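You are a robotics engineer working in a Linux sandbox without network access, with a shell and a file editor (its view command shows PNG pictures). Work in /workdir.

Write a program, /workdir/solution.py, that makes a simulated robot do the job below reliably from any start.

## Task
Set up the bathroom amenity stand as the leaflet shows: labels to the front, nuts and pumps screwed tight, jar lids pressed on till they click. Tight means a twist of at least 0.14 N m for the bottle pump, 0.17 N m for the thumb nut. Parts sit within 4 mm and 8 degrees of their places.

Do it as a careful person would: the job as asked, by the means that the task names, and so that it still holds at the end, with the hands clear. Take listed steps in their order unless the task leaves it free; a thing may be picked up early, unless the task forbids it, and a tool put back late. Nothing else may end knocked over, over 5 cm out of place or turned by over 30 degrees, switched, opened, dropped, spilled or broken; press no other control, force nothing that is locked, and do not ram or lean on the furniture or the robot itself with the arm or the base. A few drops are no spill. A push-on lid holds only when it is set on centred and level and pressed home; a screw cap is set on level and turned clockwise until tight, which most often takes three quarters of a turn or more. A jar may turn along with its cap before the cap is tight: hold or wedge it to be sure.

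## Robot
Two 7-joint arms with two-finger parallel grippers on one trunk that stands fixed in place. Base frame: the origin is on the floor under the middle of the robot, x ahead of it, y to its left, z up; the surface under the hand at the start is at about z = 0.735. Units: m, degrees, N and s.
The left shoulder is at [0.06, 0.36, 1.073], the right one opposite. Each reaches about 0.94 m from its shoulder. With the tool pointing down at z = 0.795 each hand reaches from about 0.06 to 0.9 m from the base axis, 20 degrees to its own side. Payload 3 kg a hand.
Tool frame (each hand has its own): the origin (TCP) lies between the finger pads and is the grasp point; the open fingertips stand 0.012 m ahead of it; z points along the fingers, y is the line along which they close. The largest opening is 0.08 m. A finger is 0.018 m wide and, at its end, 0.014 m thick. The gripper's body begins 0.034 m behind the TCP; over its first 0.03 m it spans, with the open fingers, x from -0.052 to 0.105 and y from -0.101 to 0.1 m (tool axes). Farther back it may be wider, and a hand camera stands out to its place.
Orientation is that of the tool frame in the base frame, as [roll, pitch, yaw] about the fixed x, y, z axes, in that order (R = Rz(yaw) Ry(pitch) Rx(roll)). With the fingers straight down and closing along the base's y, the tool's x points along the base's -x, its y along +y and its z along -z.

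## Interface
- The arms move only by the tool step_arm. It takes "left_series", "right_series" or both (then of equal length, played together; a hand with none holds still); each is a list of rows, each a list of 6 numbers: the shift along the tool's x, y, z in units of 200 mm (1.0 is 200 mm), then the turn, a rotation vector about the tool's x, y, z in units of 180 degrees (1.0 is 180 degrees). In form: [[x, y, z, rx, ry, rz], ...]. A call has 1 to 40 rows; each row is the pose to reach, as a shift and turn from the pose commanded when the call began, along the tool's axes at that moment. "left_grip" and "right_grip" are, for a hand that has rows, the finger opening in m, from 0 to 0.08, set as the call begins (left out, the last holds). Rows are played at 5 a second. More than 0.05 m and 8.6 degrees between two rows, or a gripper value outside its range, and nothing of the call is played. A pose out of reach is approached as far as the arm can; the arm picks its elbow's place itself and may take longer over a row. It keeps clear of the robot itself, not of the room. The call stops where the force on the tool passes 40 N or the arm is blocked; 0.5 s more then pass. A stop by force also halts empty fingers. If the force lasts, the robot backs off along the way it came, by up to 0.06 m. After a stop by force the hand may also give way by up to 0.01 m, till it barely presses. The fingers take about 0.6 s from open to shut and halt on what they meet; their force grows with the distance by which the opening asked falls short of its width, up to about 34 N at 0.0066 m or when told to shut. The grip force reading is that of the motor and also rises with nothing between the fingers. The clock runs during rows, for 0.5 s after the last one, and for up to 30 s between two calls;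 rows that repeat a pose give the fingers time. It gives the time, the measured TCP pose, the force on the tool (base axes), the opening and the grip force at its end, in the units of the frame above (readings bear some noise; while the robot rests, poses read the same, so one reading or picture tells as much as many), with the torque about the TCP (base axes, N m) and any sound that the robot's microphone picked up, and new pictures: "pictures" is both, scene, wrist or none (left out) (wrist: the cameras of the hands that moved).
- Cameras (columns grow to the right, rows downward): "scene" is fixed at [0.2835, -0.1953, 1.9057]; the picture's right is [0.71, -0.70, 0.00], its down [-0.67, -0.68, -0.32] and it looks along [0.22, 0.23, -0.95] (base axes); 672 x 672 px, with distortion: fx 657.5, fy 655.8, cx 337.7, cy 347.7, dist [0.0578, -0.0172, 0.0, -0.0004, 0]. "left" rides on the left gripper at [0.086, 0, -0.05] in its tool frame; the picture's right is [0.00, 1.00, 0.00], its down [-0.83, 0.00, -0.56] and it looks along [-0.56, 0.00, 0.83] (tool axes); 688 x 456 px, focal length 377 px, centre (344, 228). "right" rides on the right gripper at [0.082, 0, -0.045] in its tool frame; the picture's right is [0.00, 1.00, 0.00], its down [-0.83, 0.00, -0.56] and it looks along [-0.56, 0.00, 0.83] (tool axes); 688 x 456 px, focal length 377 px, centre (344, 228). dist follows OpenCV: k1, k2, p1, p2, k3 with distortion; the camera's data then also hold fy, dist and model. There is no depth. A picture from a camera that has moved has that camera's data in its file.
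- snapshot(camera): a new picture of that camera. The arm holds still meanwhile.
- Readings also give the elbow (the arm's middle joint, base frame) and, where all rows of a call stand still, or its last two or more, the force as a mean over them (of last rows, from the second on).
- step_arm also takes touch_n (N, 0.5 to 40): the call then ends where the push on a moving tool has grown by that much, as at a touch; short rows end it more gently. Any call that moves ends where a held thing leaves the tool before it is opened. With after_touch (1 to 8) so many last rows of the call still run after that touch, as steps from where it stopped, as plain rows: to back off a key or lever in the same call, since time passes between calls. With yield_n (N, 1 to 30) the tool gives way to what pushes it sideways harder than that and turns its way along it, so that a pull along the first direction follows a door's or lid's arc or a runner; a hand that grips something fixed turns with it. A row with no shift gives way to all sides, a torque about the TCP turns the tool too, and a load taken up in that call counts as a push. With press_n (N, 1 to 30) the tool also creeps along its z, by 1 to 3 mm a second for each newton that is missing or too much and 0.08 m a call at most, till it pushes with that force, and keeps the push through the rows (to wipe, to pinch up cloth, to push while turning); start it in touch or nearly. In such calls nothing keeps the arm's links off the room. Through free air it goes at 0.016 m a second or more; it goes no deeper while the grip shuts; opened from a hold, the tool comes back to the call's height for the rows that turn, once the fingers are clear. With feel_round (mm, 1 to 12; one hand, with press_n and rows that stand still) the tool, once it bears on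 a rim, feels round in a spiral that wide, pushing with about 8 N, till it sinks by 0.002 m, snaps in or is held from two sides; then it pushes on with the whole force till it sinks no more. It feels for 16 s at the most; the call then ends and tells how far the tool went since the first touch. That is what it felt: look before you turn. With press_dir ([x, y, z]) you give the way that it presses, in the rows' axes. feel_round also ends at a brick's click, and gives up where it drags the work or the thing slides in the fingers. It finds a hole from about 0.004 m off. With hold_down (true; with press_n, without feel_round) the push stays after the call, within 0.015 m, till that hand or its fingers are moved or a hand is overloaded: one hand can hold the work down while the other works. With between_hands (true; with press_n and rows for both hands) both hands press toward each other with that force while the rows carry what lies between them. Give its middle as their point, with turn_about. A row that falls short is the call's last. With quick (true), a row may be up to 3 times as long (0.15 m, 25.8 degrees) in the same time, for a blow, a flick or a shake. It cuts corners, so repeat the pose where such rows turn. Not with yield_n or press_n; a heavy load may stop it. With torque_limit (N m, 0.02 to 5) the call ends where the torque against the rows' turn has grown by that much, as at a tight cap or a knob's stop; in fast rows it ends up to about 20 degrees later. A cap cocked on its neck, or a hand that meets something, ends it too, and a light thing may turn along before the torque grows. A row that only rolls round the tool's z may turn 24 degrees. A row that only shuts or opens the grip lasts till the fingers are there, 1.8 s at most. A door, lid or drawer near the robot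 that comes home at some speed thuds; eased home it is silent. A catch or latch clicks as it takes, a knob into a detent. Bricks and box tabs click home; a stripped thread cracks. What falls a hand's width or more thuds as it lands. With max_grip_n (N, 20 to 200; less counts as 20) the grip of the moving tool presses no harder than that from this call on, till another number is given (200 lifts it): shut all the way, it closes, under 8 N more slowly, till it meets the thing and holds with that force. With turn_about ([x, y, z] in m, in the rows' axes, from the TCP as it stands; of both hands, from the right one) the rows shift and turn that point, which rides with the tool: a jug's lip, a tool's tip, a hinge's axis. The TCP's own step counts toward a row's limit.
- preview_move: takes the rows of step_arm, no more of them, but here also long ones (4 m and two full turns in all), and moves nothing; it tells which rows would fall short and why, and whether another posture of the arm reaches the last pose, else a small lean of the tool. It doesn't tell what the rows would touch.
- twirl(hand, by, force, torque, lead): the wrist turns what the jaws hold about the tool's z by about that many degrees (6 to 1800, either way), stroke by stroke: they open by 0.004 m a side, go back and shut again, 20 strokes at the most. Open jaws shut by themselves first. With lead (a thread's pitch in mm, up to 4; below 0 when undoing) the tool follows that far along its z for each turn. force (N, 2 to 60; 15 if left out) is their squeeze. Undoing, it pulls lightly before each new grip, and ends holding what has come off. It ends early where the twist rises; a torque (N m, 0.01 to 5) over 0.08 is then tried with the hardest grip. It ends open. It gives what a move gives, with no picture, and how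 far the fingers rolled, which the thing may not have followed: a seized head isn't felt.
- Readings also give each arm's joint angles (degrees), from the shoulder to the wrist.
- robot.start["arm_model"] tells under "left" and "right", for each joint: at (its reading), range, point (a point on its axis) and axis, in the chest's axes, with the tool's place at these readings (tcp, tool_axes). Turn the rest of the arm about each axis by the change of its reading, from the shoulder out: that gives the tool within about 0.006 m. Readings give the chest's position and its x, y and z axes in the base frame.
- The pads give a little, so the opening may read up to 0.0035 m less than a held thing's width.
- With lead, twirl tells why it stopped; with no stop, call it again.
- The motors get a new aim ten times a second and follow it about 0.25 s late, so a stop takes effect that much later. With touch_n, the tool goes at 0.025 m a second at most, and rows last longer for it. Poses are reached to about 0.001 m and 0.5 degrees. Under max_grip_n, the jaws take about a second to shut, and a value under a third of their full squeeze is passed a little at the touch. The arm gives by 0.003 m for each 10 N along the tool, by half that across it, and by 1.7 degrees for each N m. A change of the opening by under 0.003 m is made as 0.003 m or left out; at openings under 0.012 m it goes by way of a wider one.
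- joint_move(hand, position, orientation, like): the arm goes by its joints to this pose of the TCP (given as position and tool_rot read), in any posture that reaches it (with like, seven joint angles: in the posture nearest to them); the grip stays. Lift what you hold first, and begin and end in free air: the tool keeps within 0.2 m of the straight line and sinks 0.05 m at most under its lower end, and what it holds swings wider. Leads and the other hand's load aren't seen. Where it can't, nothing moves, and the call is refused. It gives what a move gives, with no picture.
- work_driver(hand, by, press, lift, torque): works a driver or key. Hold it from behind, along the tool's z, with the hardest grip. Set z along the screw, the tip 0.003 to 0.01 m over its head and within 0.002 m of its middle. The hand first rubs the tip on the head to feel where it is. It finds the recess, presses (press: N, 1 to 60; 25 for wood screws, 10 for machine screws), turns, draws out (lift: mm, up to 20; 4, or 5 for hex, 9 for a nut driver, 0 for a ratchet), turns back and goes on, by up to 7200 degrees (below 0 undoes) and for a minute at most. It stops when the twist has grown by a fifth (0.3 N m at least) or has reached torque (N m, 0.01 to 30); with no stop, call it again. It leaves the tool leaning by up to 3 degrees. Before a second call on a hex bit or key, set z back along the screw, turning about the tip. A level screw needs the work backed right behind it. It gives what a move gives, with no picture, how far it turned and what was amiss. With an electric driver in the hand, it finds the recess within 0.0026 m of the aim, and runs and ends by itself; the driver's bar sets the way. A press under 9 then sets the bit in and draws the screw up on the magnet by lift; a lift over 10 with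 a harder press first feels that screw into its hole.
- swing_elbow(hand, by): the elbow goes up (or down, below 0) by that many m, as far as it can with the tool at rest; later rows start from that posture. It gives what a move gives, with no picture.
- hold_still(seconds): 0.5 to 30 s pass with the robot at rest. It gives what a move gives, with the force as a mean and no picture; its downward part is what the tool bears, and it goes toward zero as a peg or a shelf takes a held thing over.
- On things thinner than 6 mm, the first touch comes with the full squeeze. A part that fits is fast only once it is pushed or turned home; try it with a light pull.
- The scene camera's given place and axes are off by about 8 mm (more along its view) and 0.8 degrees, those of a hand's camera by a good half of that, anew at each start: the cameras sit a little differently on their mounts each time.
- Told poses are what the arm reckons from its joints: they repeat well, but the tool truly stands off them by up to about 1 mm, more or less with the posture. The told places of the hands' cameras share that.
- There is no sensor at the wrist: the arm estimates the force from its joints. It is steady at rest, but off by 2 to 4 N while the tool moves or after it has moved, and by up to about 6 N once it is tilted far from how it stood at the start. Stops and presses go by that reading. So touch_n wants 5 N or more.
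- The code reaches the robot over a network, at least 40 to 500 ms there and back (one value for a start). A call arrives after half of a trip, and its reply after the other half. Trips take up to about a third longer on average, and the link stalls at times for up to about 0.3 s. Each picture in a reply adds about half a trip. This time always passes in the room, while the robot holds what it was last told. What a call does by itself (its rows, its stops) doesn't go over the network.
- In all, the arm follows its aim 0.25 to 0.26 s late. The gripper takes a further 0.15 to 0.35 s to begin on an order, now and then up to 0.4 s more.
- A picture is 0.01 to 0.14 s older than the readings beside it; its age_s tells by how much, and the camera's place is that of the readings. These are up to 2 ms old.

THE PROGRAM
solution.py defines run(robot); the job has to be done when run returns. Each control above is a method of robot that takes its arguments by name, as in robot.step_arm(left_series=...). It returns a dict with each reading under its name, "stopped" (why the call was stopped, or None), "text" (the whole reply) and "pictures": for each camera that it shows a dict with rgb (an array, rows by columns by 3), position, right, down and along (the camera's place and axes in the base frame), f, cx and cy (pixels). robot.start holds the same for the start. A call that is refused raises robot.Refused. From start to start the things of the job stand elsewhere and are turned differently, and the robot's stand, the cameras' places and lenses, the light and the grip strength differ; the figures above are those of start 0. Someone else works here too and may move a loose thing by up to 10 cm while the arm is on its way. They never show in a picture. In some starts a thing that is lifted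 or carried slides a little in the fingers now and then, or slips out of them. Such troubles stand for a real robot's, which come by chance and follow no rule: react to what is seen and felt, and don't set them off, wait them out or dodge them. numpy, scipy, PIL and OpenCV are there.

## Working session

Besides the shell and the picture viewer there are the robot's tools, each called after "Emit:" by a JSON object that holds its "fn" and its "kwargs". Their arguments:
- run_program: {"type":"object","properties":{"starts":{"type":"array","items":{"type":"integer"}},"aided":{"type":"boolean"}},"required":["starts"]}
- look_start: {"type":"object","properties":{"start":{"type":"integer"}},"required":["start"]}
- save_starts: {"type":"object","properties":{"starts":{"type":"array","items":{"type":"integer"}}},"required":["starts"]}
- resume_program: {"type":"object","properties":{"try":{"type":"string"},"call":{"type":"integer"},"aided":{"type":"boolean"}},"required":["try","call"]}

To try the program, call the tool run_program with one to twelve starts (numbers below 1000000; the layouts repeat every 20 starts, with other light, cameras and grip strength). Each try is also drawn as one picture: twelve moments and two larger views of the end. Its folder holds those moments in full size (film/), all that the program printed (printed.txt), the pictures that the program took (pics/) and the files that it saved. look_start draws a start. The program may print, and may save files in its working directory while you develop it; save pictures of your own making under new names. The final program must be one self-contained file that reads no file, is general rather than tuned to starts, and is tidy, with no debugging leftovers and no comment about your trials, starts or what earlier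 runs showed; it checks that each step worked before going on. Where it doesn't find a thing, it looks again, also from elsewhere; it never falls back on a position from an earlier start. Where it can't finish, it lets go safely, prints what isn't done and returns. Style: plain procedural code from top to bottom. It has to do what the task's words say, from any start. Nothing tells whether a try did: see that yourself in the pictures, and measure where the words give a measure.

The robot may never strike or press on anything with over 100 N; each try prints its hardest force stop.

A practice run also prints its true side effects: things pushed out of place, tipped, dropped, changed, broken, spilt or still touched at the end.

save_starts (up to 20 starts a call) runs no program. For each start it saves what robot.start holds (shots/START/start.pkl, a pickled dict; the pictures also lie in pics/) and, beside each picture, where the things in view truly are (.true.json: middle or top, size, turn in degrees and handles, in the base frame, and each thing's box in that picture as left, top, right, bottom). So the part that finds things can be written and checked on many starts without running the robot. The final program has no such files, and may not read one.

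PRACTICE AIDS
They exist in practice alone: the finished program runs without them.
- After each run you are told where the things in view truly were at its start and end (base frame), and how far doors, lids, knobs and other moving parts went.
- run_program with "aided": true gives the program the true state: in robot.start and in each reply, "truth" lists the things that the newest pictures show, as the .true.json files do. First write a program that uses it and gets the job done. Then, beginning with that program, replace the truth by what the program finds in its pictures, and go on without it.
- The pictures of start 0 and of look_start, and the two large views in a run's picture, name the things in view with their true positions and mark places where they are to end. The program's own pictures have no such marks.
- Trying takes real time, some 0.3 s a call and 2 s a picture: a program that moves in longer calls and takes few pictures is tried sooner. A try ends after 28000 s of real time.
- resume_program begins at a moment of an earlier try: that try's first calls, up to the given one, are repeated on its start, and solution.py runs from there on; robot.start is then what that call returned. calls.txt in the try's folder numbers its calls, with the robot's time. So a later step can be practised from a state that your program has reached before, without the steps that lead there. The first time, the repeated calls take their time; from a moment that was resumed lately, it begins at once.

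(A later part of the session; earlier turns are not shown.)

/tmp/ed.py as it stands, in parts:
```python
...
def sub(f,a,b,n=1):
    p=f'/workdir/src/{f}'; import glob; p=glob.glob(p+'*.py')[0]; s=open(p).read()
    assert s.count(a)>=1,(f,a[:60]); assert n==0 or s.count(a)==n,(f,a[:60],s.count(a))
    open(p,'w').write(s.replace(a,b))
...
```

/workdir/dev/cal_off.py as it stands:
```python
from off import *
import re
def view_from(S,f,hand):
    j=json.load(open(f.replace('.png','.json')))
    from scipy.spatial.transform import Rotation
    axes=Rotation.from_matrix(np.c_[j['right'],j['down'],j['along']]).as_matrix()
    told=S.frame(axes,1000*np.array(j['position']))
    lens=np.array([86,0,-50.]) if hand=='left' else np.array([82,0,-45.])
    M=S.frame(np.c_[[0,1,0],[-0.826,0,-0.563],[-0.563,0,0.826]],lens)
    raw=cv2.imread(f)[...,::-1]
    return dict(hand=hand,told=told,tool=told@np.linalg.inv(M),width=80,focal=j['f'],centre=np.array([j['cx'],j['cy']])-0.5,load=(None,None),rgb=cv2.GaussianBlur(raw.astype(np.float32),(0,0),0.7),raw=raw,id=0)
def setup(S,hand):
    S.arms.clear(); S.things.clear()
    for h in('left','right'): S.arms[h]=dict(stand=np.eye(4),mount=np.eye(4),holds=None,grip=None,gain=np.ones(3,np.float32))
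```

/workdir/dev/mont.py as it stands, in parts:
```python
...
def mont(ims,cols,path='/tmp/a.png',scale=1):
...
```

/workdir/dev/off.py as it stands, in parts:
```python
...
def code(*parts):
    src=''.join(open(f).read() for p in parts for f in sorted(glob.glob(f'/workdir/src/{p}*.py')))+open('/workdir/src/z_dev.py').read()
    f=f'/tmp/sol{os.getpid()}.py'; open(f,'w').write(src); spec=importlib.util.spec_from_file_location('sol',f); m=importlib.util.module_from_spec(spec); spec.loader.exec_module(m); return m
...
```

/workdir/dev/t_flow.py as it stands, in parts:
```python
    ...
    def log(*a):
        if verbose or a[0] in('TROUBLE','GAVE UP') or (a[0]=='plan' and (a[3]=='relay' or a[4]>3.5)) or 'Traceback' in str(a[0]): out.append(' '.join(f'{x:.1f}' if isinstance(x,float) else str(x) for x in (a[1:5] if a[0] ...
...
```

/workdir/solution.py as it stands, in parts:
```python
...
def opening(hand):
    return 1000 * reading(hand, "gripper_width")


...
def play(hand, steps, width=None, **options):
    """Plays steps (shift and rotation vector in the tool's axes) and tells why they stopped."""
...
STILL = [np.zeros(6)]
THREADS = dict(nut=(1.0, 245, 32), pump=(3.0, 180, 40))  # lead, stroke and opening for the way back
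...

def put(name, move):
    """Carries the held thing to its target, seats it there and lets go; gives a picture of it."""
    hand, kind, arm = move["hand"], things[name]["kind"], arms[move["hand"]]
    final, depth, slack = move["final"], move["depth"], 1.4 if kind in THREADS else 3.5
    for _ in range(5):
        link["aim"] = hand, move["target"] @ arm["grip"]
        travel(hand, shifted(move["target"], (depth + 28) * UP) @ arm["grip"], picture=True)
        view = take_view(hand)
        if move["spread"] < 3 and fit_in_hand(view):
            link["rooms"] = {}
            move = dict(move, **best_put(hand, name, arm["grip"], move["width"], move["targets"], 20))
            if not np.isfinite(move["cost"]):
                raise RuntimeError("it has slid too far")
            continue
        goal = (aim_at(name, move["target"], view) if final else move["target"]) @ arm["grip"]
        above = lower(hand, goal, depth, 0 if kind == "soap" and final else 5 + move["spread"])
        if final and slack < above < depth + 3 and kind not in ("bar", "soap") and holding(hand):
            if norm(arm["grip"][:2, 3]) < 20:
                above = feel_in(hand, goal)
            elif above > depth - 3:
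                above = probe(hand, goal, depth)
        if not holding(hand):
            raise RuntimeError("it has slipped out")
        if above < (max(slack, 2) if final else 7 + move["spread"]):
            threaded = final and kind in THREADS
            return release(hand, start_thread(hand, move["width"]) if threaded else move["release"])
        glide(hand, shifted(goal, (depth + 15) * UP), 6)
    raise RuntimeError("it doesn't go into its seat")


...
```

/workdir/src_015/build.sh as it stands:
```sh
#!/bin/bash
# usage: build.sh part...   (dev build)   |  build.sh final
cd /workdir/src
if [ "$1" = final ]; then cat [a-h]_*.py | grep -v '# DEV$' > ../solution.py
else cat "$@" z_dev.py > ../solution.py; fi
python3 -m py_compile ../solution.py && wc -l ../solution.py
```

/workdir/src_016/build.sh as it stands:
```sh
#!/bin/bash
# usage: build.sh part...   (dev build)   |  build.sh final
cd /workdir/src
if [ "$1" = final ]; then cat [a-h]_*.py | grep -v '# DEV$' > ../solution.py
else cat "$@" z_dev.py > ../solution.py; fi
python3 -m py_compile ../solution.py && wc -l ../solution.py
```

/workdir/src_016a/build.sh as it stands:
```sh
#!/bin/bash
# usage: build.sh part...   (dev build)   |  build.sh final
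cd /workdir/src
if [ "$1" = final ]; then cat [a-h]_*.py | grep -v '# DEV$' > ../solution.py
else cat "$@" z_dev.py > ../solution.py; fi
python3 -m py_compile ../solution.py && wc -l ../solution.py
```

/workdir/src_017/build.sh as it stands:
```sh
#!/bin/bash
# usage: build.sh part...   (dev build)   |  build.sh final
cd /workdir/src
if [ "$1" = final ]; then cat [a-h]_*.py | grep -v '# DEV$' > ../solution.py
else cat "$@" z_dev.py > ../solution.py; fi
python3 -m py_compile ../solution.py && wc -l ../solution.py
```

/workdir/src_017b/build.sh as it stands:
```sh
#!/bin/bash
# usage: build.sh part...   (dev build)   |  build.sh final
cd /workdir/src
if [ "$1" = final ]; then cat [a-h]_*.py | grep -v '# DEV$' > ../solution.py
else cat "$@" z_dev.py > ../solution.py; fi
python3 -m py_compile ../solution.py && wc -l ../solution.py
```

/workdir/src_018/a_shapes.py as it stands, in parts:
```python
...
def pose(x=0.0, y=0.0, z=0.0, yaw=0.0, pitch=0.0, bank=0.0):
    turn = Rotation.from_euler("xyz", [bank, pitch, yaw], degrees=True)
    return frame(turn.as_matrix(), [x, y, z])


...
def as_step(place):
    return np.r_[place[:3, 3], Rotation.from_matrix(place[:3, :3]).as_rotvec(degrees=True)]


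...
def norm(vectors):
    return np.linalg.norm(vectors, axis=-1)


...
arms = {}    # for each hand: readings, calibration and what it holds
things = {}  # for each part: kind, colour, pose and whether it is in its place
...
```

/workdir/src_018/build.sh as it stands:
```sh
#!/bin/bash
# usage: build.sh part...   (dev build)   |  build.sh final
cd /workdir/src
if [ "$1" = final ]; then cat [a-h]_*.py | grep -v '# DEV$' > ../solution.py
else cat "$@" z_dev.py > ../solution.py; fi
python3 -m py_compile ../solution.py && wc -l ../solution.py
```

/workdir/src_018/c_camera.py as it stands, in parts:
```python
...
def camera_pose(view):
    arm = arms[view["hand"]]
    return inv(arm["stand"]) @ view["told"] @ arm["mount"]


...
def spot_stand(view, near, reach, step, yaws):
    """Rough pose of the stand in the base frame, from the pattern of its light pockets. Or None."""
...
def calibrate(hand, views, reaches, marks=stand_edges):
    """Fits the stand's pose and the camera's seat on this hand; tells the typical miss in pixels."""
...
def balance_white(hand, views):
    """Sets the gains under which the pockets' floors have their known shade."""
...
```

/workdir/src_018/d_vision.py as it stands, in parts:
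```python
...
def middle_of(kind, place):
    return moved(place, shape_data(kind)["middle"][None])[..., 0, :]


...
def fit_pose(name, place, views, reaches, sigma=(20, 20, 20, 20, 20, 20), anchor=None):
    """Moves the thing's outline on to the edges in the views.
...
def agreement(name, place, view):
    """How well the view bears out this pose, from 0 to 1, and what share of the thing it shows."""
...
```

Emit:
{"fn": "run_program", "kwargs": {"starts": [210,211,212,213,214,215,216,217,218,219]}}

```text
start 210: the program ran to its end; ended at 1969 s after 850 calls; force stops 0; side effects: none; picture: runs/018_start210/film.png
truly, at the start (base frame, m): tooth mug middle [0.739, -0.257, 0.783], turned -175.0 degrees; tooth mug middle [0.841, -0.458, 0.762], turned -90.0 degrees; cotton bud jar middle [0.622, -0.275, 0.77], turned -90.0 degrees; cotton pad jar middle [0.622, -0.353, 0.77], turned -90.0 degrees; soap dish middle [0.53, 0.245, 0.756], turned -90.0 degrees; small sign middle [0.62, -0.425, 0.781], turned 0.0 degrees; shampoo bottle middle [0.632, 0.459, 0.757], turned 132.0 degrees; shower gel bottle middle [0.661, 0.3, 0.795], turned -120.0 degrees; body lotion bottle middle [0.632, 0.222, 0.795], turned -90.0 degrees; locking bar middle [0.74, -0.02, 0.76], turned -90.0 degrees; soap bar middle [0.514, -0.472, 0.753], turned 164.0 degrees; bottle pump middle [0.725, 0.365, 0.807], turned -90.0 degrees; bottle pump middle [0.725, 0.303, 0.807], turned -90.0 degrees; bottle pump middle [0.725, 0.241, 0.807], turned -90.0 degrees; thumb nut middle [0.53, 0.38, 0.752], turned -90.0 degrees; thumb nut middle [0.546, 0.333, 0.752], turned -157.0 degrees
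truly, at the end (base frame, m): tooth mug middle [0.543, 0.128, 0.791], turned -48.0 degrees; tooth mug middle [0.543, 0.058, 0.791], turned 18.0 degrees; cotton bud jar middle [0.542, -0.008, 0.778], turned 137.0 degrees; cotton pad jar middle [0.542, -0.071, 0.778], turned 9.0 degrees; soap dish middle [0.542, -0.152, 0.764], turned -90.0 degrees; small sign middle [0.63, -0.159, 0.789], turned 90.0 degrees; shampoo bottle middle [0.632, 0.086, 0.803], turned -88.0 degrees; shower gel bottle middle [0.632, 0.021, 0.803], turned -88.0 degrees; body lotion bottle middle [0.632, -0.044, 0.803], turned -88.0 degrees; locking bar middle [0.633, 0.021, 0.837], turned -90.0 degrees; soap bar middle [0.542, -0.155, 0.773], turned 91.0 degrees; bottle pump middle [0.627, 0.086, 0.824], turned -92.0 degrees; bottle pump middle [0.627, 0.021, 0.824], turned -91.0 degrees; bottle pump middle [0.627, -0.044, 0.824], turned -89.0 degrees; thumb nut middle [0.632, 0.136, 0.849], turned -146.0 degrees; thumb nut middle [0.632, -0.094, 0.849], turned 158.0 degrees
The stand is set up.

start 211: the program ran to its end; ended at 1949 s after 865 calls; force stops 0; side effects: none; picture: runs/018_start211/film.png
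truly, at the start (base frame, m): tooth mug middle [0.707, -0.437, 0.783], turned -6.0 degrees; tooth mug middle [0.687, -0.672, 0.762], turned 162.0 degrees; cotton bud jar middle [0.622, -0.425, 0.77], turned -90.0 degrees; cotton pad jar middle [0.622, -0.503, 0.77], turned -90.0 degrees; soap dish middle [0.434, 0.082, 0.752], turned -163.0 degrees; small sign middle [0.62, -0.575, 0.781], turned 0.0 degrees; shampoo bottle middle [0.622, 0.25, 0.795], turned 25.0 degrees; shower gel bottle middle [0.657, 0.147, 0.795], turned -19.0 degrees; body lotion bottle middle [0.602, 0.061, 0.795], turned 148.0 degrees; locking bar middle [0.74, -0.17, 0.76], turned -90.0 degrees; soap bar middle [0.495, -0.616, 0.754], turned -77.0 degrees; bottle pump middle [0.725, 0.215, 0.807], turned -90.0 degrees; bottle pump middle [0.725, 0.153, 0.807], turned -90.0 degrees; bottle pump middle [0.725, 0.091, 0.807], turned -90.0 degrees; thumb nut middle [0.53, 0.23, 0.752], turned -90.0 degrees; thumb nut middle [0.53, 0.175, 0.752], turned -90.0 degrees
truly, at the end (base frame, m): tooth mug middle [0.542, -0.022, 0.791], turned -51.0 degrees; tooth mug middle [0.542, -0.093, 0.791], turned -150.0 degrees; cotton bud jar middle [0.541, -0.159, 0.778], turned -74.0 degrees; cotton pad jar middle [0.541, -0.221, 0.778], turned -117.0 degrees; soap dish middle [0.541, -0.302, 0.764], turned 90.0 degrees; small sign middle [0.627, -0.309, 0.789], turned 90.0 degrees; shampoo bottle middle [0.632, -0.063, 0.803], turned -89.0 degrees; shower gel bottle middle [0.631, -0.129, 0.803], turned -88.0 degrees; body lotion bottle middle [0.631, -0.194, 0.803], turned -88.0 degrees; locking bar middle [0.632, -0.129, 0.837], turned -91.0 degrees; soap bar middle [0.541, -0.304, 0.773],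 turned -90.0 degrees; bottle pump middle [0.627, -0.063, 0.824], turned -94.0 degrees; bottle pump middle [0.626, -0.128, 0.824], turned -92.0 degrees; bottle pump middle [0.626, -0.194, 0.824], turned -91.0 degrees; thumb nut middle [0.632, -0.014, 0.849], turned -117.0 degrees; thumb nut middle [0.631, -0.244, 0.849], turned 50.0 degrees
The stand is set up.

start 212: the program ran to its end; ended at 1685 s after 760 calls; force stops 0; side effects: none; picture: runs/018_start212/film.png
truly, at the start (base frame, m): tooth mug middle [0.743, -0.211, 0.783], turned 22.0 degrees; tooth mug middle [0.808, -0.312, 0.783], turned 92.0 degrees; cotton bud jar middle [0.672, -0.225, 0.77], turned -90.0 degrees; cotton pad jar middle [0.672, -0.303, 0.77], turned -90.0 degrees; soap dish middle [0.499, 0.24, 0.753], turned -92.0 degrees; small sign middle [0.67, -0.375, 0.781], turned 0.0 degrees; shampoo bottle middle [0.644, 0.266, 0.795], turned -162.0 degrees; shower gel bottle middle [0.651, 0.36, 0.795], turned 1.0 degrees; body lotion bottle middle [0.712, 0.262, 0.795], turned -96.0 degrees; locking bar middle [0.79, 0.03, 0.76], turned -90.0 degrees; soap bar middle [0.527, -0.389, 0.757], turned -3.0 degrees; bottle pump middle [0.775, 0.415, 0.807], turned -90.0 degrees; bottle pump middle [0.775, 0.353, 0.807], turned -90.0 degrees; bottle pump middle [0.775, 0.291, 0.807], turned -90.0 degrees; thumb nut middle [0.58, 0.43, 0.752], turned -90.0 degrees; thumb nut middle [0.58, 0.375, 0.752], turned -90.0 degrees
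truly, at the end (base frame, m): tooth mug middle [0.592, 0.178, 0.791], turned 76.0 degrees; tooth mug middle [0.593, 0.108, 0.791], turned 58.0 degrees; cotton bud jar middle [0.592, 0.041, 0.778], turned -122.0 degrees; cotton pad jar middle [0.593, -0.02, 0.778], turned -47.0 degrees; soap dish middle [0.593, -0.102, 0.764], turned -90.0 degrees; small sign middle [0.682, -0.108, 0.789], turned 91.0 degrees; shampoo bottle middle [0.682, 0.137, 0.803], turned -88.0 degrees; shower gel bottle middle [0.682, 0.072, 0.803], turned -88.0 degrees; body lotion bottle middle [0.682, 0.007, 0.803], turned -88.0 degrees; locking bar middle [0.683, 0.072, 0.837], turned -90.0 degrees; soap bar middle [0.593, -0.102, 0.773], turned -92.0 degrees; bottle pump middle [0.677, 0.137, 0.824], turned -90.0 degrees; bottle pump middle [0.677, 0.072, 0.824], turned -89.0 degrees; bottle pump middle [0.677, 0.007, 0.824], turned -93.0 degrees; thumb nut middle [0.682, 0.187, 0.849], turned 57.0 degrees; thumb nut middle [0.682, -0.043, 0.849], turned -115.0 degrees
Trouble with the shampoo bottle: it can't be lifted
The stand is set up.

start 213: the program ran to its end; ended at 1866 s after 790 calls; force stops 0; side effects: none; picture: runs/018_start213/film.png
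truly, at the start (base frame, m): tooth mug middle [0.864, -0.275, 0.783], turned -80.0 degrees; tooth mug middle [0.855, -0.383, 0.783], turned 38.0 degrees; cotton bud jar middle [0.722, -0.225, 0.77], turned -90.0 degrees; cotton pad jar middle [0.722, -0.303, 0.77], turned -90.0 degrees; soap dish middle [0.561, 0.285, 0.755], turned -44.0 degrees; small sign middle [0.72, -0.375, 0.781], turned 0.0 degrees; shampoo bottle middle [0.687, 0.525, 0.757], turned -152.0 degrees; shower gel bottle middle [0.719, 0.349, 0.795], turned -173.0 degrees; body lotion bottle middle [0.732, 0.272, 0.795], turned -90.0 degrees; locking bar middle [0.84, 0.03, 0.76], turned -90.0 degrees; soap bar middle [0.637, -0.417, 0.754], turned -37.0 degrees; bottle pump middle [0.825, 0.415, 0.807], turned -90.0 degrees; bottle pump middle [0.825, 0.353, 0.807], turned -90.0 degrees; bottle pump middle [0.825, 0.291, 0.807], turned -90.0 degrees; thumb nut middle [0.63, 0.43, 0.752], turned -90.0 degrees; thumb nut middle [0.63, 0.375, 0.752], turned -90.0 degrees
truly, at the end (base frame, m): tooth mug middle [0.643, 0.178, 0.791], turned -109.0 degrees; tooth mug middle [0.643, 0.109, 0.791], turned 16.0 degrees; cotton bud jar middle [0.643, 0.043, 0.778], turned -30.0 degrees; cotton pad jar middle [0.643, -0.02, 0.778], turned -100.0 degrees; soap dish middle [0.643, -0.102, 0.764], turned -91.0 degrees; small sign middle [0.732, -0.107, 0.789], turned 91.0 degrees; shampoo bottle middle [0.732, 0.137, 0.803], turned -88.0 degrees; shower gel bottle middle [0.732, 0.072, 0.803], turned -88.0 degrees; body lotion bottle middle [0.733, 0.007, 0.803], turned -88.0 degrees; locking bar middle [0.733, 0.072, 0.837], turned -89.0 degrees; soap bar middle [0.646, -0.102, 0.773], turned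 94.0 degrees; bottle pump middle [0.727, 0.137, 0.824], turned -89.0 degrees; bottle pump middle [0.727, 0.072, 0.824], turned -90.0 degrees; bottle pump middle [0.728, 0.007, 0.824], turned -92.0 degrees; thumb nut middle [0.732, 0.187, 0.849], turned -135.0 degrees; thumb nut middle [0.733, -0.043, 0.849], turned -167.0 degrees
The stand is set up.

start 214: the program ran to its end; ended at 1728 s after 766 calls; force stops 0; side effects: none; picture: runs/018_start214/film.png
truly, at the start (base frame, m): tooth mug middle [0.697, -0.307, 0.783], turned -87.0 degrees; tooth mug middle [0.746, -0.416, 0.783], turned 173.0 degrees; cotton bud jar middle [0.622, -0.325, 0.77], turned -90.0 degrees; cotton pad jar middle [0.622, -0.403, 0.77], turned -90.0 degrees; soap dish middle [0.538, 0.176, 0.756], turned 81.0 degrees; small sign middle [0.62, -0.475, 0.781], turned 0.0 degrees; shampoo bottle middle [0.636, 0.347, 0.795], turned -53.0 degrees; shower gel bottle middle [0.661, 0.242, 0.795], turned -60.0 degrees; body lotion bottle middle [0.632, 0.172, 0.795], turned -90.0 degrees; locking bar middle [0.74, -0.07, 0.76], turned -90.0 degrees; soap bar middle [0.517, -0.496, 0.757], turned -55.0 degrees; bottle pump middle [0.725, 0.315, 0.807], turned -90.0 degrees; bottle pump middle [0.725, 0.253, 0.807], turned -90.0 degrees; bottle pump middle [0.725, 0.191, 0.807], turned -90.0 degrees; thumb nut middle [0.541, 0.322, 0.752], turned 110.0 degrees; thumb nut middle [0.53, 0.275, 0.752], turned -90.0 degrees
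truly, at the end (base frame, m): tooth mug middle [0.541, 0.078, 0.791], turned -30.0 degrees; tooth mug middle [0.541, 0.008, 0.791], turned 152.0 degrees; cotton bud jar middle [0.542, -0.058, 0.778], turned -125.0 degrees; cotton pad jar middle [0.542, -0.12, 0.778], turned 24.0 degrees; soap dish middle [0.542, -0.203, 0.764], turned -90.0 degrees; small sign middle [0.632, -0.209, 0.789], turned 90.0 degrees; shampoo bottle middle [0.632, 0.037, 0.803], turned -88.0 degrees; shower gel bottle middle [0.632, -0.028, 0.803], turned -89.0 degrees; body lotion bottle middle [0.632, -0.093, 0.803], turned -88.0 degrees; locking bar middle [0.632, -0.027, 0.837], turned -90.0 degrees; soap bar middle [0.542, -0.203, 0.773], turned -90.0 degrees; bottle pump middle [0.627, 0.037, 0.824], turned -90.0 degrees; bottle pump middle [0.627, -0.028, 0.824], turned -92.0 degrees; bottle pump middle [0.627, -0.093, 0.824], turned -91.0 degrees; thumb nut middle [0.632, 0.087, 0.849], turned -127.0 degrees; thumb nut middle [0.632, -0.143, 0.849], turned -119.0 degrees
The stand is set up.

start 215: the program ran to its end; ended at 2066 s after 788 calls; force stops 0; side effects: none; picture: runs/018_start215/film.png
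truly, at the start (base frame, m): tooth mug middle [0.862, -0.345, 0.783], turned 69.0 degrees; tooth mug middle [0.802, -0.512, 0.783], turned -123.0 degrees; cotton bud jar middle [0.722, -0.375, 0.77], turned -90.0 degrees; cotton pad jar middle [0.722, -0.453, 0.77], turned -90.0 degrees; soap dish middle [0.546, 0.051, 0.753], turned 82.0 degrees; small sign middle [0.72, -0.525, 0.781], turned 0.0 degrees; shampoo bottle middle [0.697, 0.306, 0.795], turned 23.0 degrees; shower gel bottle middle [0.732, 0.196, 0.795], turned -90.0 degrees; body lotion bottle middle [0.679, 0.133, 0.795], turned 113.0 degrees; locking bar middle [0.84, -0.12, 0.76], turned -90.0 degrees; soap bar middle [0.475, -0.566, 0.748], turned -35.0 degrees; bottle pump middle [0.825, 0.265, 0.807], turned -90.0 degrees; bottle pump middle [0.825, 0.203, 0.807], turned -90.0 degrees; bottle pump middle [0.825, 0.141, 0.807], turned -90.0 degrees; thumb nut middle [0.63, 0.28, 0.752], turned -90.0 degrees; thumb nut middle [0.63, 0.225, 0.752], turned -90.0 degrees
truly, at the end (base frame, m): tooth mug middle [0.643, 0.029, 0.791], turned -134.0 degrees; tooth mug middle [0.643, -0.042, 0.791], turned -138.0 degrees; cotton bud jar middle [0.642, -0.108, 0.778], turned 126.0 degrees; cotton pad jar middle [0.643, -0.17, 0.778], turned -147.0 degrees; soap dish middle [0.642, -0.252, 0.764], turned 90.0 degrees; small sign middle [0.733, -0.257, 0.789], turned 90.0 degrees; shampoo bottle middle [0.733, -0.013, 0.803], turned -88.0 degrees; shower gel bottle middle [0.733, -0.078, 0.803], turned -88.0 degrees; body lotion bottle middle [0.733, -0.143, 0.803], turned -88.0 degrees; locking bar middle [0.733, -0.077, 0.837], turned -90.0 degrees; soap bar middle [0.644, -0.251, 0.773],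 turned -91.0 degrees; bottle pump middle [0.728, -0.013, 0.824], turned -91.0 degrees; bottle pump middle [0.728, -0.078, 0.824], turned -87.0 degrees; bottle pump middle [0.728, -0.143, 0.824], turned -90.0 degrees; thumb nut middle [0.733, 0.037, 0.849], turned 161.0 degrees; thumb nut middle [0.733, -0.193, 0.849], turned -132.0 degrees
The stand is set up.

start 216: the program ran to its end; ended at 1967 s after 851 calls; force stops 0; side effects: none; picture: runs/018_start216/film.png
truly, at the start (base frame, m): tooth mug middle [0.87, -0.279, 0.783], turned 18.0 degrees; tooth mug middle [0.849, -0.368, 0.783], turned 45.0 degrees; cotton bud jar middle [0.71, -0.281, 0.77], turned 132.0 degrees; cotton pad jar middle [0.722, -0.353, 0.77], turned -90.0 degrees; soap dish middle [0.63, 0.245, 0.756], turned -90.0 degrees; small sign middle [0.72, -0.425, 0.781], turned 0.0 degrees; shampoo bottle middle [0.74, 0.464, 0.757], turned 150.0 degrees; shower gel bottle middle [0.732, 0.296, 0.795], turned -90.0 degrees; body lotion bottle middle [0.732, 0.222, 0.795], turned -90.0 degrees; locking bar middle [0.84, -0.02, 0.76], turned -90.0 degrees; soap bar middle [0.588, -0.469, 0.753], turned -7.0 degrees; bottle pump middle [0.825, 0.365, 0.807], turned -90.0 degrees; bottle pump middle [0.825, 0.303, 0.807], turned -90.0 degrees; bottle pump middle [0.825, 0.241, 0.807], turned -90.0 degrees; thumb nut middle [0.63, 0.38, 0.752], turned -90.0 degrees; thumb nut middle [0.63, 0.325, 0.752], turned -90.0 degrees
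truly, at the end (base frame, m): tooth mug middle [0.64, 0.13, 0.791], turned -29.0 degrees; tooth mug middle [0.64, 0.06, 0.791], turned 42.0 degrees; cotton bud jar middle [0.641, -0.007, 0.778], turned 102.0 degrees; cotton pad jar middle [0.64, -0.07, 0.778], turned 179.0 degrees; soap dish middle [0.641, -0.152, 0.764], turned -90.0 degrees; small sign middle [0.73, -0.157, 0.789], turned 91.0 degrees; shampoo bottle middle [0.731, 0.087, 0.803], turned -88.0 degrees; shower gel bottle middle [0.73, 0.022, 0.803], turned -88.0 degrees; body lotion bottle middle [0.73, -0.043, 0.803], turned -88.0 degrees; locking bar middle [0.729, 0.022, 0.837], turned -90.0 degrees; soap bar middle [0.641, -0.153, 0.773], turned 95.0 degrees; bottle pump middle [0.726, 0.087, 0.824], turned -90.0 degrees; bottle pump middle [0.725, 0.022, 0.824], turned -91.0 degrees; bottle pump middle [0.725, -0.043, 0.824], turned -90.0 degrees; thumb nut middle [0.731, 0.137, 0.849], turned -155.0 degrees; thumb nut middle [0.73, -0.093, 0.849], turned 99.0 degrees
Trouble with the locking bar: the fingers didn't find it
The stand is set up.

start 217: the program ran to its end; ended at 2273 s after 827 calls; force stops 0; side effects: none; picture: runs/018_start217/film.png
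truly, at the start (base frame, m): tooth mug middle [0.762, -0.416, 0.783], turned 59.0 degrees; tooth mug middle [0.708, -0.595, 0.783], turned -92.0 degrees; cotton bud jar middle [0.622, -0.425, 0.77], turned -90.0 degrees; cotton pad jar middle [0.622, -0.503, 0.77], turned -90.0 degrees; soap dish middle [0.449, 0.07, 0.753], turned -91.0 degrees; small sign middle [0.62, -0.575, 0.781], turned 0.0 degrees; shampoo bottle middle [0.618, 0.325, 0.757], turned -165.0 degrees; shower gel bottle middle [0.657, 0.196, 0.795], turned 21.0 degrees; body lotion bottle middle [0.632, 0.072, 0.795], turned -90.0 degrees; locking bar middle [0.74, -0.17, 0.76], turned -90.0 degrees; soap bar middle [0.473, -0.591, 0.757], turned -113.0 degrees; bottle pump middle [0.725, 0.215, 0.807], turned -90.0 degrees; bottle pump middle [0.725, 0.153, 0.807], turned -90.0 degrees; bottle pump middle [0.725, 0.091, 0.807], turned -90.0 degrees; thumb nut middle [0.53, 0.23, 0.752], turned -90.0 degrees; thumb nut middle [0.53, 0.175, 0.752], turned -90.0 degrees
truly, at the end (base frame, m): tooth mug middle [0.539, -0.022, 0.791], turned 28.0 degrees; tooth mug middle [0.539, -0.093, 0.791], turned 127.0 degrees; cotton bud jar middle [0.539, -0.158, 0.778], turned -62.0 degrees; cotton pad jar middle [0.54, -0.22, 0.778], turned -153.0 degrees; soap dish middle [0.54, -0.303, 0.764], turned -89.0 degrees; small sign middle [0.629, -0.31, 0.789], turned 91.0 degrees; shampoo bottle middle [0.63, -0.064, 0.803], turned -88.0 degrees; shower gel bottle middle [0.63, -0.129, 0.803], turned -88.0 degrees; body lotion bottle middle [0.63, -0.194, 0.803], turned -88.0 degrees; locking bar middle [0.629, -0.128, 0.837], turned -90.0 degrees; soap bar middle [0.54, -0.301, 0.773], turned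 -88.0 degrees; bottle pump middle [0.625, -0.064, 0.824], turned -90.0 degrees; bottle pump middle [0.625, -0.128, 0.824], turned -92.0 degrees; bottle pump middle [0.625, -0.194, 0.824], turned -88.0 degrees; thumb nut middle [0.63, -0.014, 0.849], turned -119.0 degrees; thumb nut middle [0.63, -0.244, 0.849], turned 31.0 degrees
Trouble with the left mug: it can't be lifted
The stand is set up.

start 218: the program ran to its end; ended at 1854 s after 852 calls; force stops 0; side effects: none; picture: runs/018_start218/film.png
truly, at the start (base frame, m): tooth mug middle [0.835, -0.349, 0.783], turned -68.0 degrees; tooth mug middle [0.837, -0.486, 0.783], turned -59.0 degrees; cotton bud jar middle [0.722, -0.325, 0.77], turned -90.0 degrees; cotton pad jar middle [0.736, -0.408, 0.77], turned 21.0 degrees; soap dish middle [0.63, 0.195, 0.756], turned -90.0 degrees; small sign middle [0.72, -0.475, 0.781], turned 0.0 degrees; shampoo bottle middle [0.736, 0.354, 0.795], turned 92.0 degrees; shower gel bottle middle [0.732, 0.246, 0.795], turned -90.0 degrees; body lotion bottle middle [0.701, 0.171, 0.795], turned 83.0 degrees; locking bar middle [0.84, -0.07, 0.76], turned -90.0 degrees; soap bar middle [0.596, -0.495, 0.757], turned -134.0 degrees; bottle pump middle [0.825, 0.315, 0.807], turned -90.0 degrees; bottle pump middle [0.825, 0.253, 0.807], turned -90.0 degrees; bottle pump middle [0.825, 0.191, 0.807], turned -90.0 degrees; thumb nut middle [0.63, 0.33, 0.752], turned -90.0 degrees; thumb nut middle [0.622, 0.287, 0.752], turned 82.0 degrees
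truly, at the end (base frame, m): tooth mug middle [0.643, 0.079, 0.791], turned -39.0 degrees; tooth mug middle [0.642, 0.009, 0.791], turned -75.0 degrees; cotton bud jar middle [0.642, -0.057, 0.778], turned -100.0 degrees; cotton pad jar middle [0.642, -0.119, 0.778], turned 86.0 degrees; soap dish middle [0.642, -0.201, 0.764], turned -90.0 degrees; small sign middle [0.732, -0.207, 0.789], turned 90.0 degrees; shampoo bottle middle [0.732, 0.038, 0.803], turned -88.0 degrees; shower gel bottle middle [0.732, -0.027, 0.803], turned -88.0 degrees; body lotion bottle middle [0.732, -0.092, 0.803], turned -88.0 degrees; locking bar middle [0.733, -0.027, 0.837], turned -90.0 degrees; soap bar middle [0.643, -0.201, 0.773], turned -90.0 degrees; bottle pump middle [0.727, 0.038, 0.824], turned -90.0 degrees; bottle pump middle [0.727, -0.027, 0.824], turned -88.0 degrees; bottle pump middle [0.727, -0.092, 0.824], turned -88.0 degrees; thumb nut middle [0.732, -0.142, 0.849], turned 122.0 degrees; jar lid middle [0.642, -0.057, 0.807], turned 143.0 degrees
Trouble with the left mug: it can't be lifted
The stand is set up.

start 219: the program ran to its end; ended at 1694 s after 779 calls; force stops 0; side effects: none; picture: runs/018_start219/film.png
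truly, at the start (base frame, m): tooth mug middle [0.812, -0.241, 0.783], turned 1.0 degrees; tooth mug middle [0.803, -0.349, 0.783], turned -54.0 degrees; cotton bud jar middle [0.672, -0.275, 0.77], turned -90.0 degrees; cotton pad jar middle [0.672, -0.353, 0.77], turned -90.0 degrees; soap dish middle [0.498, 0.233, 0.753], turned 65.0 degrees; small sign middle [0.67, -0.425, 0.781], turned 0.0 degrees; shampoo bottle middle [0.655, 0.437, 0.791], turned 140.0 degrees; shower gel bottle middle [0.641, 0.329, 0.795], turned 161.0 degrees; body lotion bottle middle [0.618, 0.226, 0.795], turned 6.0 degrees; locking bar middle [0.79, -0.02, 0.76], turned -90.0 degrees; soap bar middle [0.578, -0.429, 0.757], turned 27.0 degrees; bottle pump middle [0.775, 0.365, 0.807], turned -90.0 degrees; bottle pump middle [0.775, 0.303, 0.807], turned -90.0 degrees; bottle pump middle [0.775, 0.241, 0.807], turned -90.0 degrees; thumb nut middle [0.58, 0.38, 0.752], turned -90.0 degrees; thumb nut middle [0.58, 0.325, 0.752], turned -90.0 degrees
truly, at the end (base frame, m): tooth mug middle [0.591, 0.129, 0.791], turned -29.0 degrees; tooth mug middle [0.591, 0.059, 0.791], turned 143.0 degrees; cotton bud jar middle [0.59, -0.007, 0.778], turned 121.0 degrees; cotton pad jar middle [0.591, -0.07, 0.778], turned -115.0 degrees; soap dish middle [0.591, -0.152, 0.764], turned -90.0 degrees; small sign middle [0.678, -0.157, 0.789], turned 90.0 degrees; shampoo bottle middle [0.681, 0.087, 0.803], turned -88.0 degrees; shower gel bottle middle [0.681, 0.022, 0.803], turned -88.0 degrees; body lotion bottle middle [0.681, -0.043, 0.803], turned -88.0 degrees; locking bar middle [0.681, 0.021, 0.837], turned -90.0 degrees; soap bar middle [0.591, -0.151, 0.773], turned -91.0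 degrees; bottle pump middle [0.676, 0.087, 0.824], turned -90.0 degrees; bottle pump middle [0.676, 0.022, 0.824], turned -92.0 degrees; bottle pump middle [0.676, -0.043, 0.824], turned -92.0 degrees; thumb nut middle [0.681, 0.137, 0.849], turned 62.0 degrees; thumb nut middle [0.681, -0.093, 0.849], turned -140.0 degrees
Trouble with the left thumb nut: it has been moved
The stand is set up.
```

```bash
cd /workdir/dev; python3 - <<'E'
from off import *
ims=[]
for s in range(210,220):
    fs=sorted(glob.glob(f'/workdir/runs/018_start{s}/pics/*.png'),key=lambda f:int(os.path.basename(f).split('_')[0]))[-1:]
    if s in(211,218): fs=sorted(glob.glob(f'/workdir/runs/018_start{s}/pics/*.png'),key=lambda f:int(os.path.basename(f).split('_')[0]))[-2:]
    for f in fs:
        im=np.ascontiguousarray(cv2.imread(f)[...,::-1]); cv2.putText(im,str(s),(5,25),0,0.8,(255,255,0),2); ims.append(im)
mont(ims,3,scale=0.9)
E
cat > t_lean.py <<'E'
from cal_off import *
S=code(*'abcdefgh'); S.log=lambda *a:None
for r in sys.argv[1:]:
    r='/workdir/runs/'+r; key=lambda f:int(os.path.basename(f).split('_')[0])
    P={h:sorted(glob.glob(f'{r}/pics/*_{h}.png'),key=key)[1:] for h in('left','right')}
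    setup(S,'left'); st=S.spot_stand(view_from(S,P['left'][0],'left'),S.pose(625,0,735),(225,350),4,range(-20,21,2))
    for h,fs in(('left',P['left'][1:6]),('right',P['right'][:5])):
        V=[view_from(S,f,h) for f in fs]; S.arms[h]['stand']=st
        S.calibrate(h,V,(50,),S.stand_pockets); S.calibrate(h,V,(16,12,8,5,3,2,2)); S.balance_white(h,V)
    print(r,S.as_step(S.arms['right']['stand']).round(1))
    for name,kind,colour,goal,base in S.PARTS:
        S.things[name]=dict(kind=kind,colour=colour,goal=S.pose(*goal),base=base,pose=S.pose(*goal) if kind in('bottle','bar','nut','pump','sign') else None,done=kind in('bottle','bar','nut','pump'),fell=False)
    g=S.things['sign']['goal']
    for f in sorted(P['left']+P['right'],key=key)[-62:]:
        h='left' if 'left' in os.path.basename(f) else 'right'; v=view_from(S,f,h)
        eye=S.camera_pose(v)[:3,3]; d=eye-g[:3,3]
        if abs(d[0])>0.6*abs(d[1]) or np.linalg.norm(d)>420: continue
        ch=[S.fit_pose('sign',g@S.pose(z=5)@S.pose(pitch=p)@S.pose(z=-5),[v],(3,2,2),(1,.5,.1,.1,1.5,.3),g@S.pose(z=5)) for p in(0,-6.5,6.5)]
        m=[S.agreement('sign',c,v) for c in ch]; k=int(np.argmax([x[0] for x in m]))
        if m[k][0]>0.55 and m[k][1]>0.3: print(' ',os.path.basename(f),np.round(m[k],2),'lean %.1f'%S.as_step(ch[k])[4],'middle',(S.middle_of('sign',ch[k])-S.middle_of('sign',g)).round(1))
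E
(OMP_NUM_THREADS=1 python3 t_lean.py 018_start211 018_start210 >/tmp/c1.txt 2>&1 & OMP_NUM_THREADS=1 python3 t_lean.py 018_start219 018_start212 > /tmp/c2.txt 2>&1; wait); cat /tmp/c1.txt /tmp/c2.txt
```

```text
/workdir/runs/018_start211 [ 585.8 -170.2  735.     0.1   -0.    -0.2]
  683_right.png [0.81 0.55] lean -4.5 middle [-2.9  0.  -0.1]
  841_right.png [0.93 0.75] lean -5.2 middle [-3.3 -0.2 -0.1]
  915_right.png [0.93 0.69] lean -6.5 middle [-3.6 -0.4 -0.2]
  921_right.png [0.8  0.67] lean -6.6 middle [-3.6 -0.2 -0.2]
  928_right.png [0.93 0.69] lean -6.4 middle [-3.6 -0.2 -0.2]
/workdir/runs/018_start210 [586.4 -21.2 735.   -0.   -0.1  -0.1]
  669_right.png [0.58 0.92] lean -0.1 middle [-0.2 -0.1  0. ]
  681_right.png [0.69 0.73] lean -8.4 middle [-3.  -0.2 -0.3]
  683_right.png [0.76 0.41] lean -3.9 middle [-2.   0.2 -0.1]
  700_right.png [0.81 0.44] lean -2.6 middle [-1.5  0.  -0. ]
  703_right.png [0.88 0.62] lean -1.9 middle [-1.6 -0.2 -0. ]
  835_right.png [0.8  0.74] lean -1.8 middle [-1.6 -0.3 -0. ]
  904_right.png [0.59 0.68] lean -9.0 middle [-3.2 -0.3 -0.4]
/workdir/runs/018_start219 [637.1 -18.9 735.    0.   -0.    0. ]
  618_right.png [0.64 0.71] lean 0.1 middle [-1.  -0.1 -0. ]
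  622_right.png [0.79 0.7 ] lean -4.4 middle [-3.   0.4 -0.1]
  629_right.png [0.78 0.75] lean -5.1 middle [-3.2  0.1 -0.1]
  670_right.png [0.8  0.75] lean -4.1 middle [-3.6  0.4 -0.1]
  758_right.png [0.84 0.51] lean -5.1 middle [-3.5  0.3 -0.1]
  829_right.png [0.92 0.7 ] lean -5.3 middle [-3.7  0.7 -0.1]
  834_right.png [0.8  0.68] lean -6.2 middle [-2.7  0.2 -0.2]
  841_right.png [0.93 0.7 ] lean -5.3 middle [-3.8  0.7 -0.1]
/workdir/runs/018_start212 [635.3  29.2 735.    0.1   0.   -0.1]
  607_right.png [0.87 0.7 ] lean -0.3 middle [0.2 0.4 0. ]
  616_right.png [0.88 0.73] lean -0.1 middle [0.2 0.1 0. ]
  634_right.png [0.92 0.49] lean -0.1 middle [ 0.3 -0.  -0. ]
  656_right.png [0.94 0.74] lean 0.1 middle [0.1 0.1 0. ]
  719_right.png [0.86 0.76] lean -0.3 middle [0.8 0.3 0. ]
  743_right.png [0.98 0.72] lean 0.3 middle [0.4 0.3 0. ]
  746_right.png [0.81 0.74] lean 0.6 middle [ 0.5  0.2 -0. ]
  748_right.png [0.88 0.39] lean 0.6 middle [0.8 0.1 0. ]
  812_right.png [0.92 0.71] lean -0.0 middle [0.2 0.1 0. ]
  817_right.png [0.95 0.69] lean 0.1 middle [0.2 0.1 0. ]
```

View /tmp/a.png

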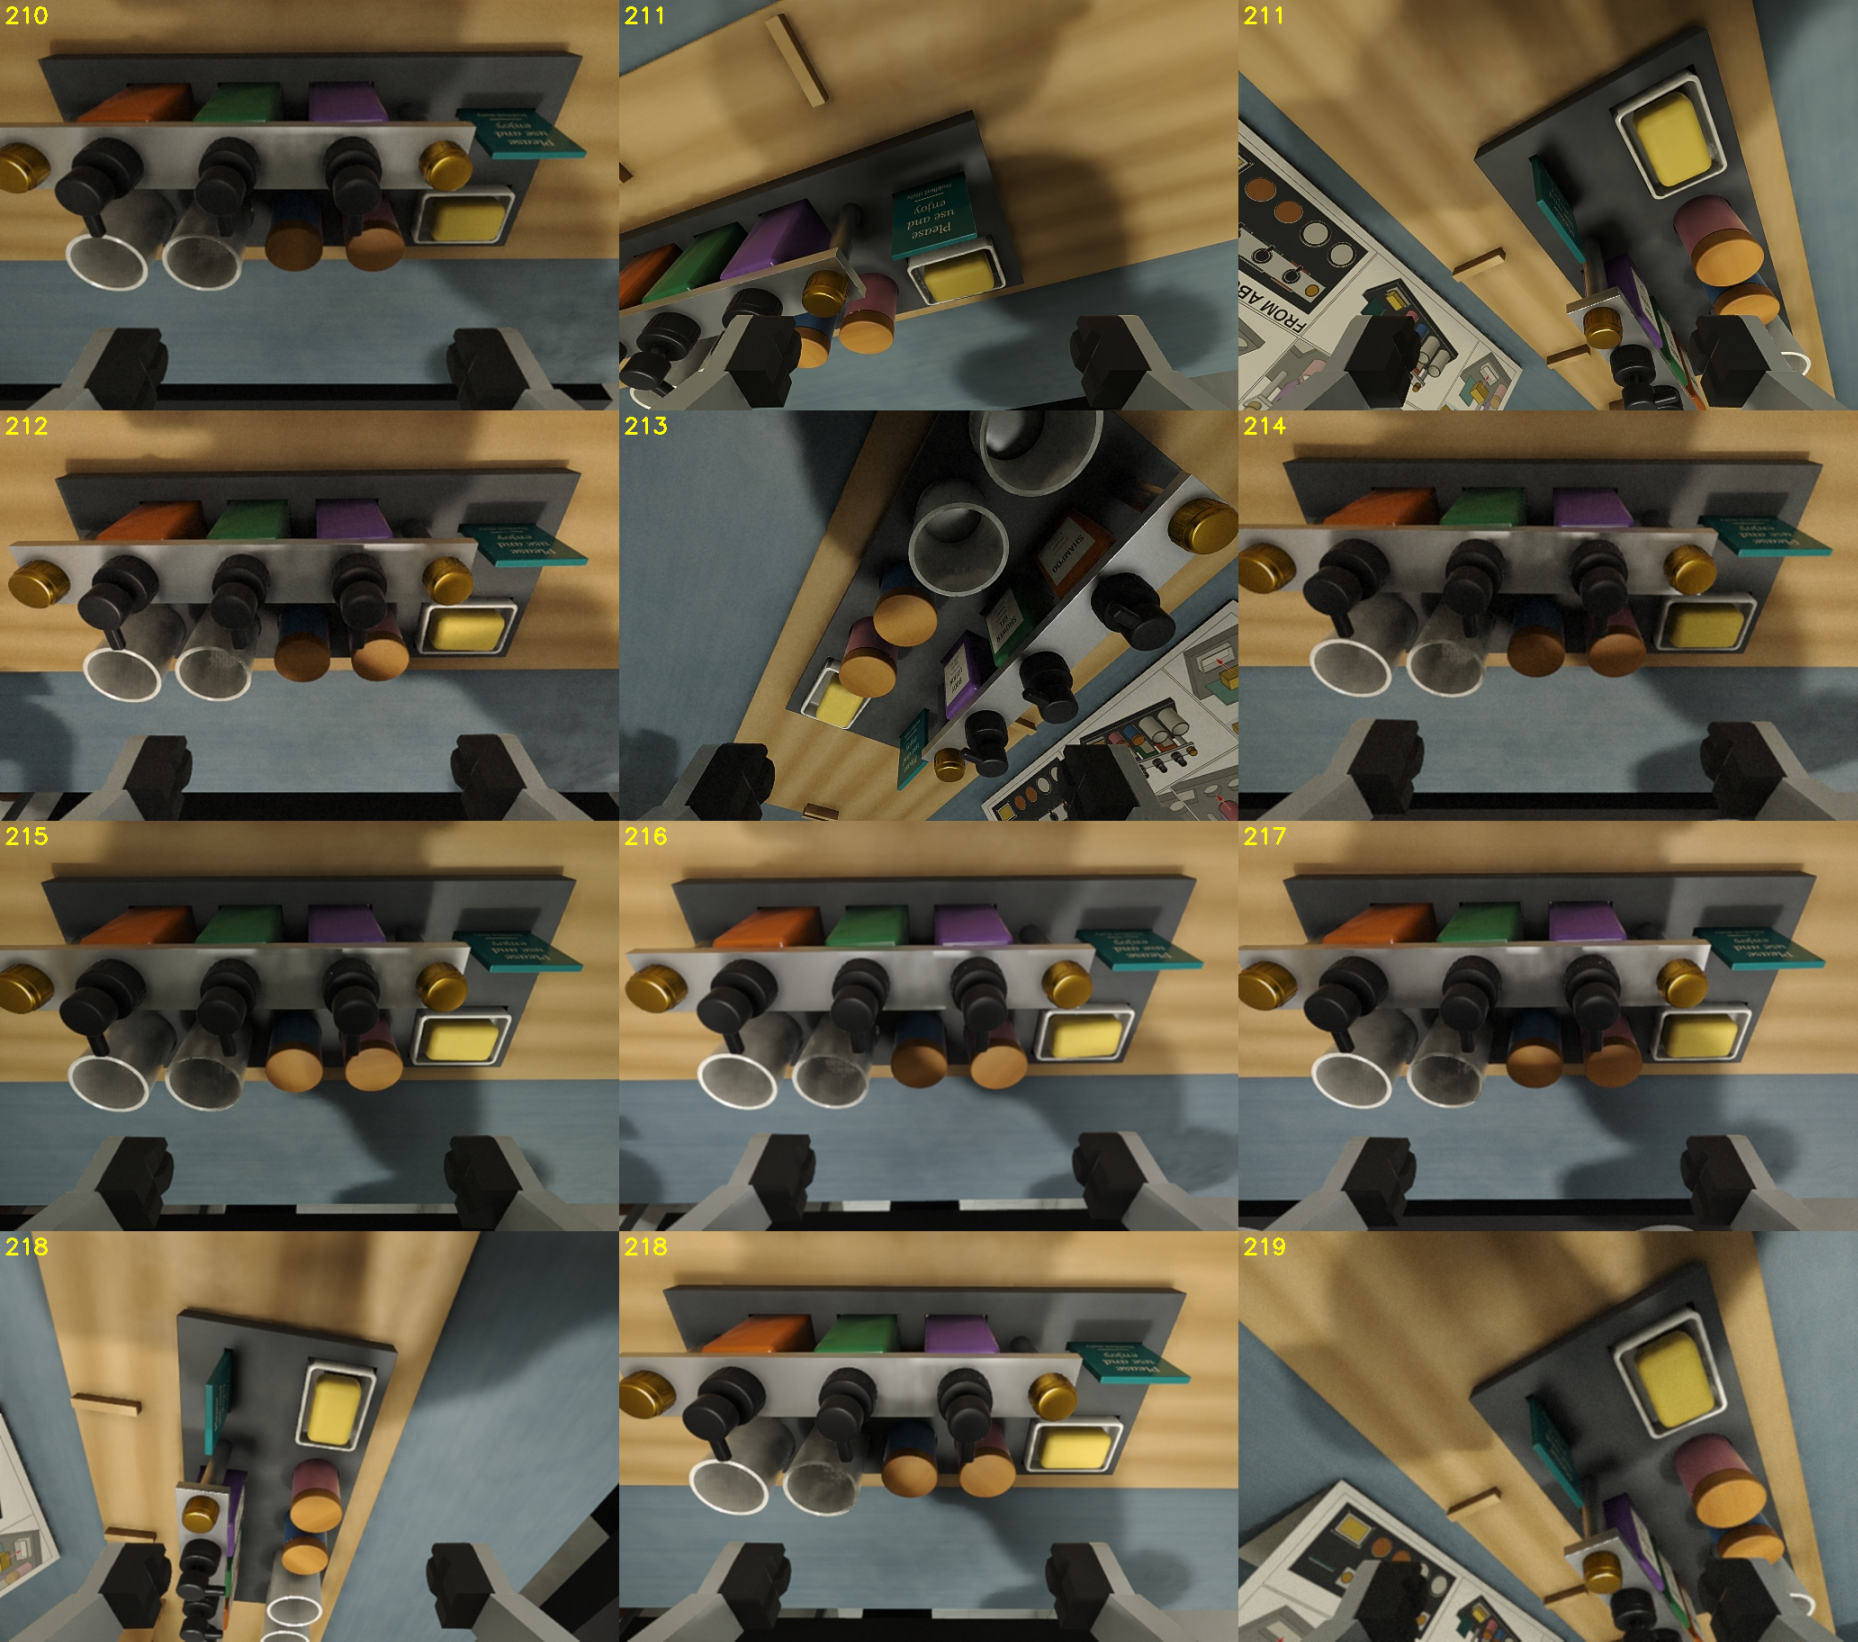

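```bash
cd /workdir/dev; python3 - <<'E'
import sys,re; sys.path.insert(0,'/workdir/dev')
from ed import *
sub('g','''            threaded = final and kind in THREADS
''','''            if final and kind == "sign" and move["width"] < 8:
                stand_upright(hand)
            threaded = final and kind in THREADS
''')
sub('g','''def put(name, move):''','''def stand_upright(hand):
    """Lets the sign, which tips in its slot as it is let go, settle between the nearly shut fingers."""
    play(hand, STILL, 16)
    play(hand, STILL * 8, 8)
    log("upright", opening(hand))  # DEV


def put(name, move):''')
E
cd ../src; ./build.sh final; awk 'length>112' ../solution.py | wc -l; cd ../dev; (OMP_NUM_THREADS=1 timeout 300 python3 t_flow.py 1 2>&1 | tail -2); cd ../src; ./build.sh final
```

```text
2221 ../solution.py
0
1 [ 686. -171.] cpu 36 sim 1609: locking bar right relay 4.5; body lotion pump left final 4.4; The stand is set up.
2221 ../solution.py
```

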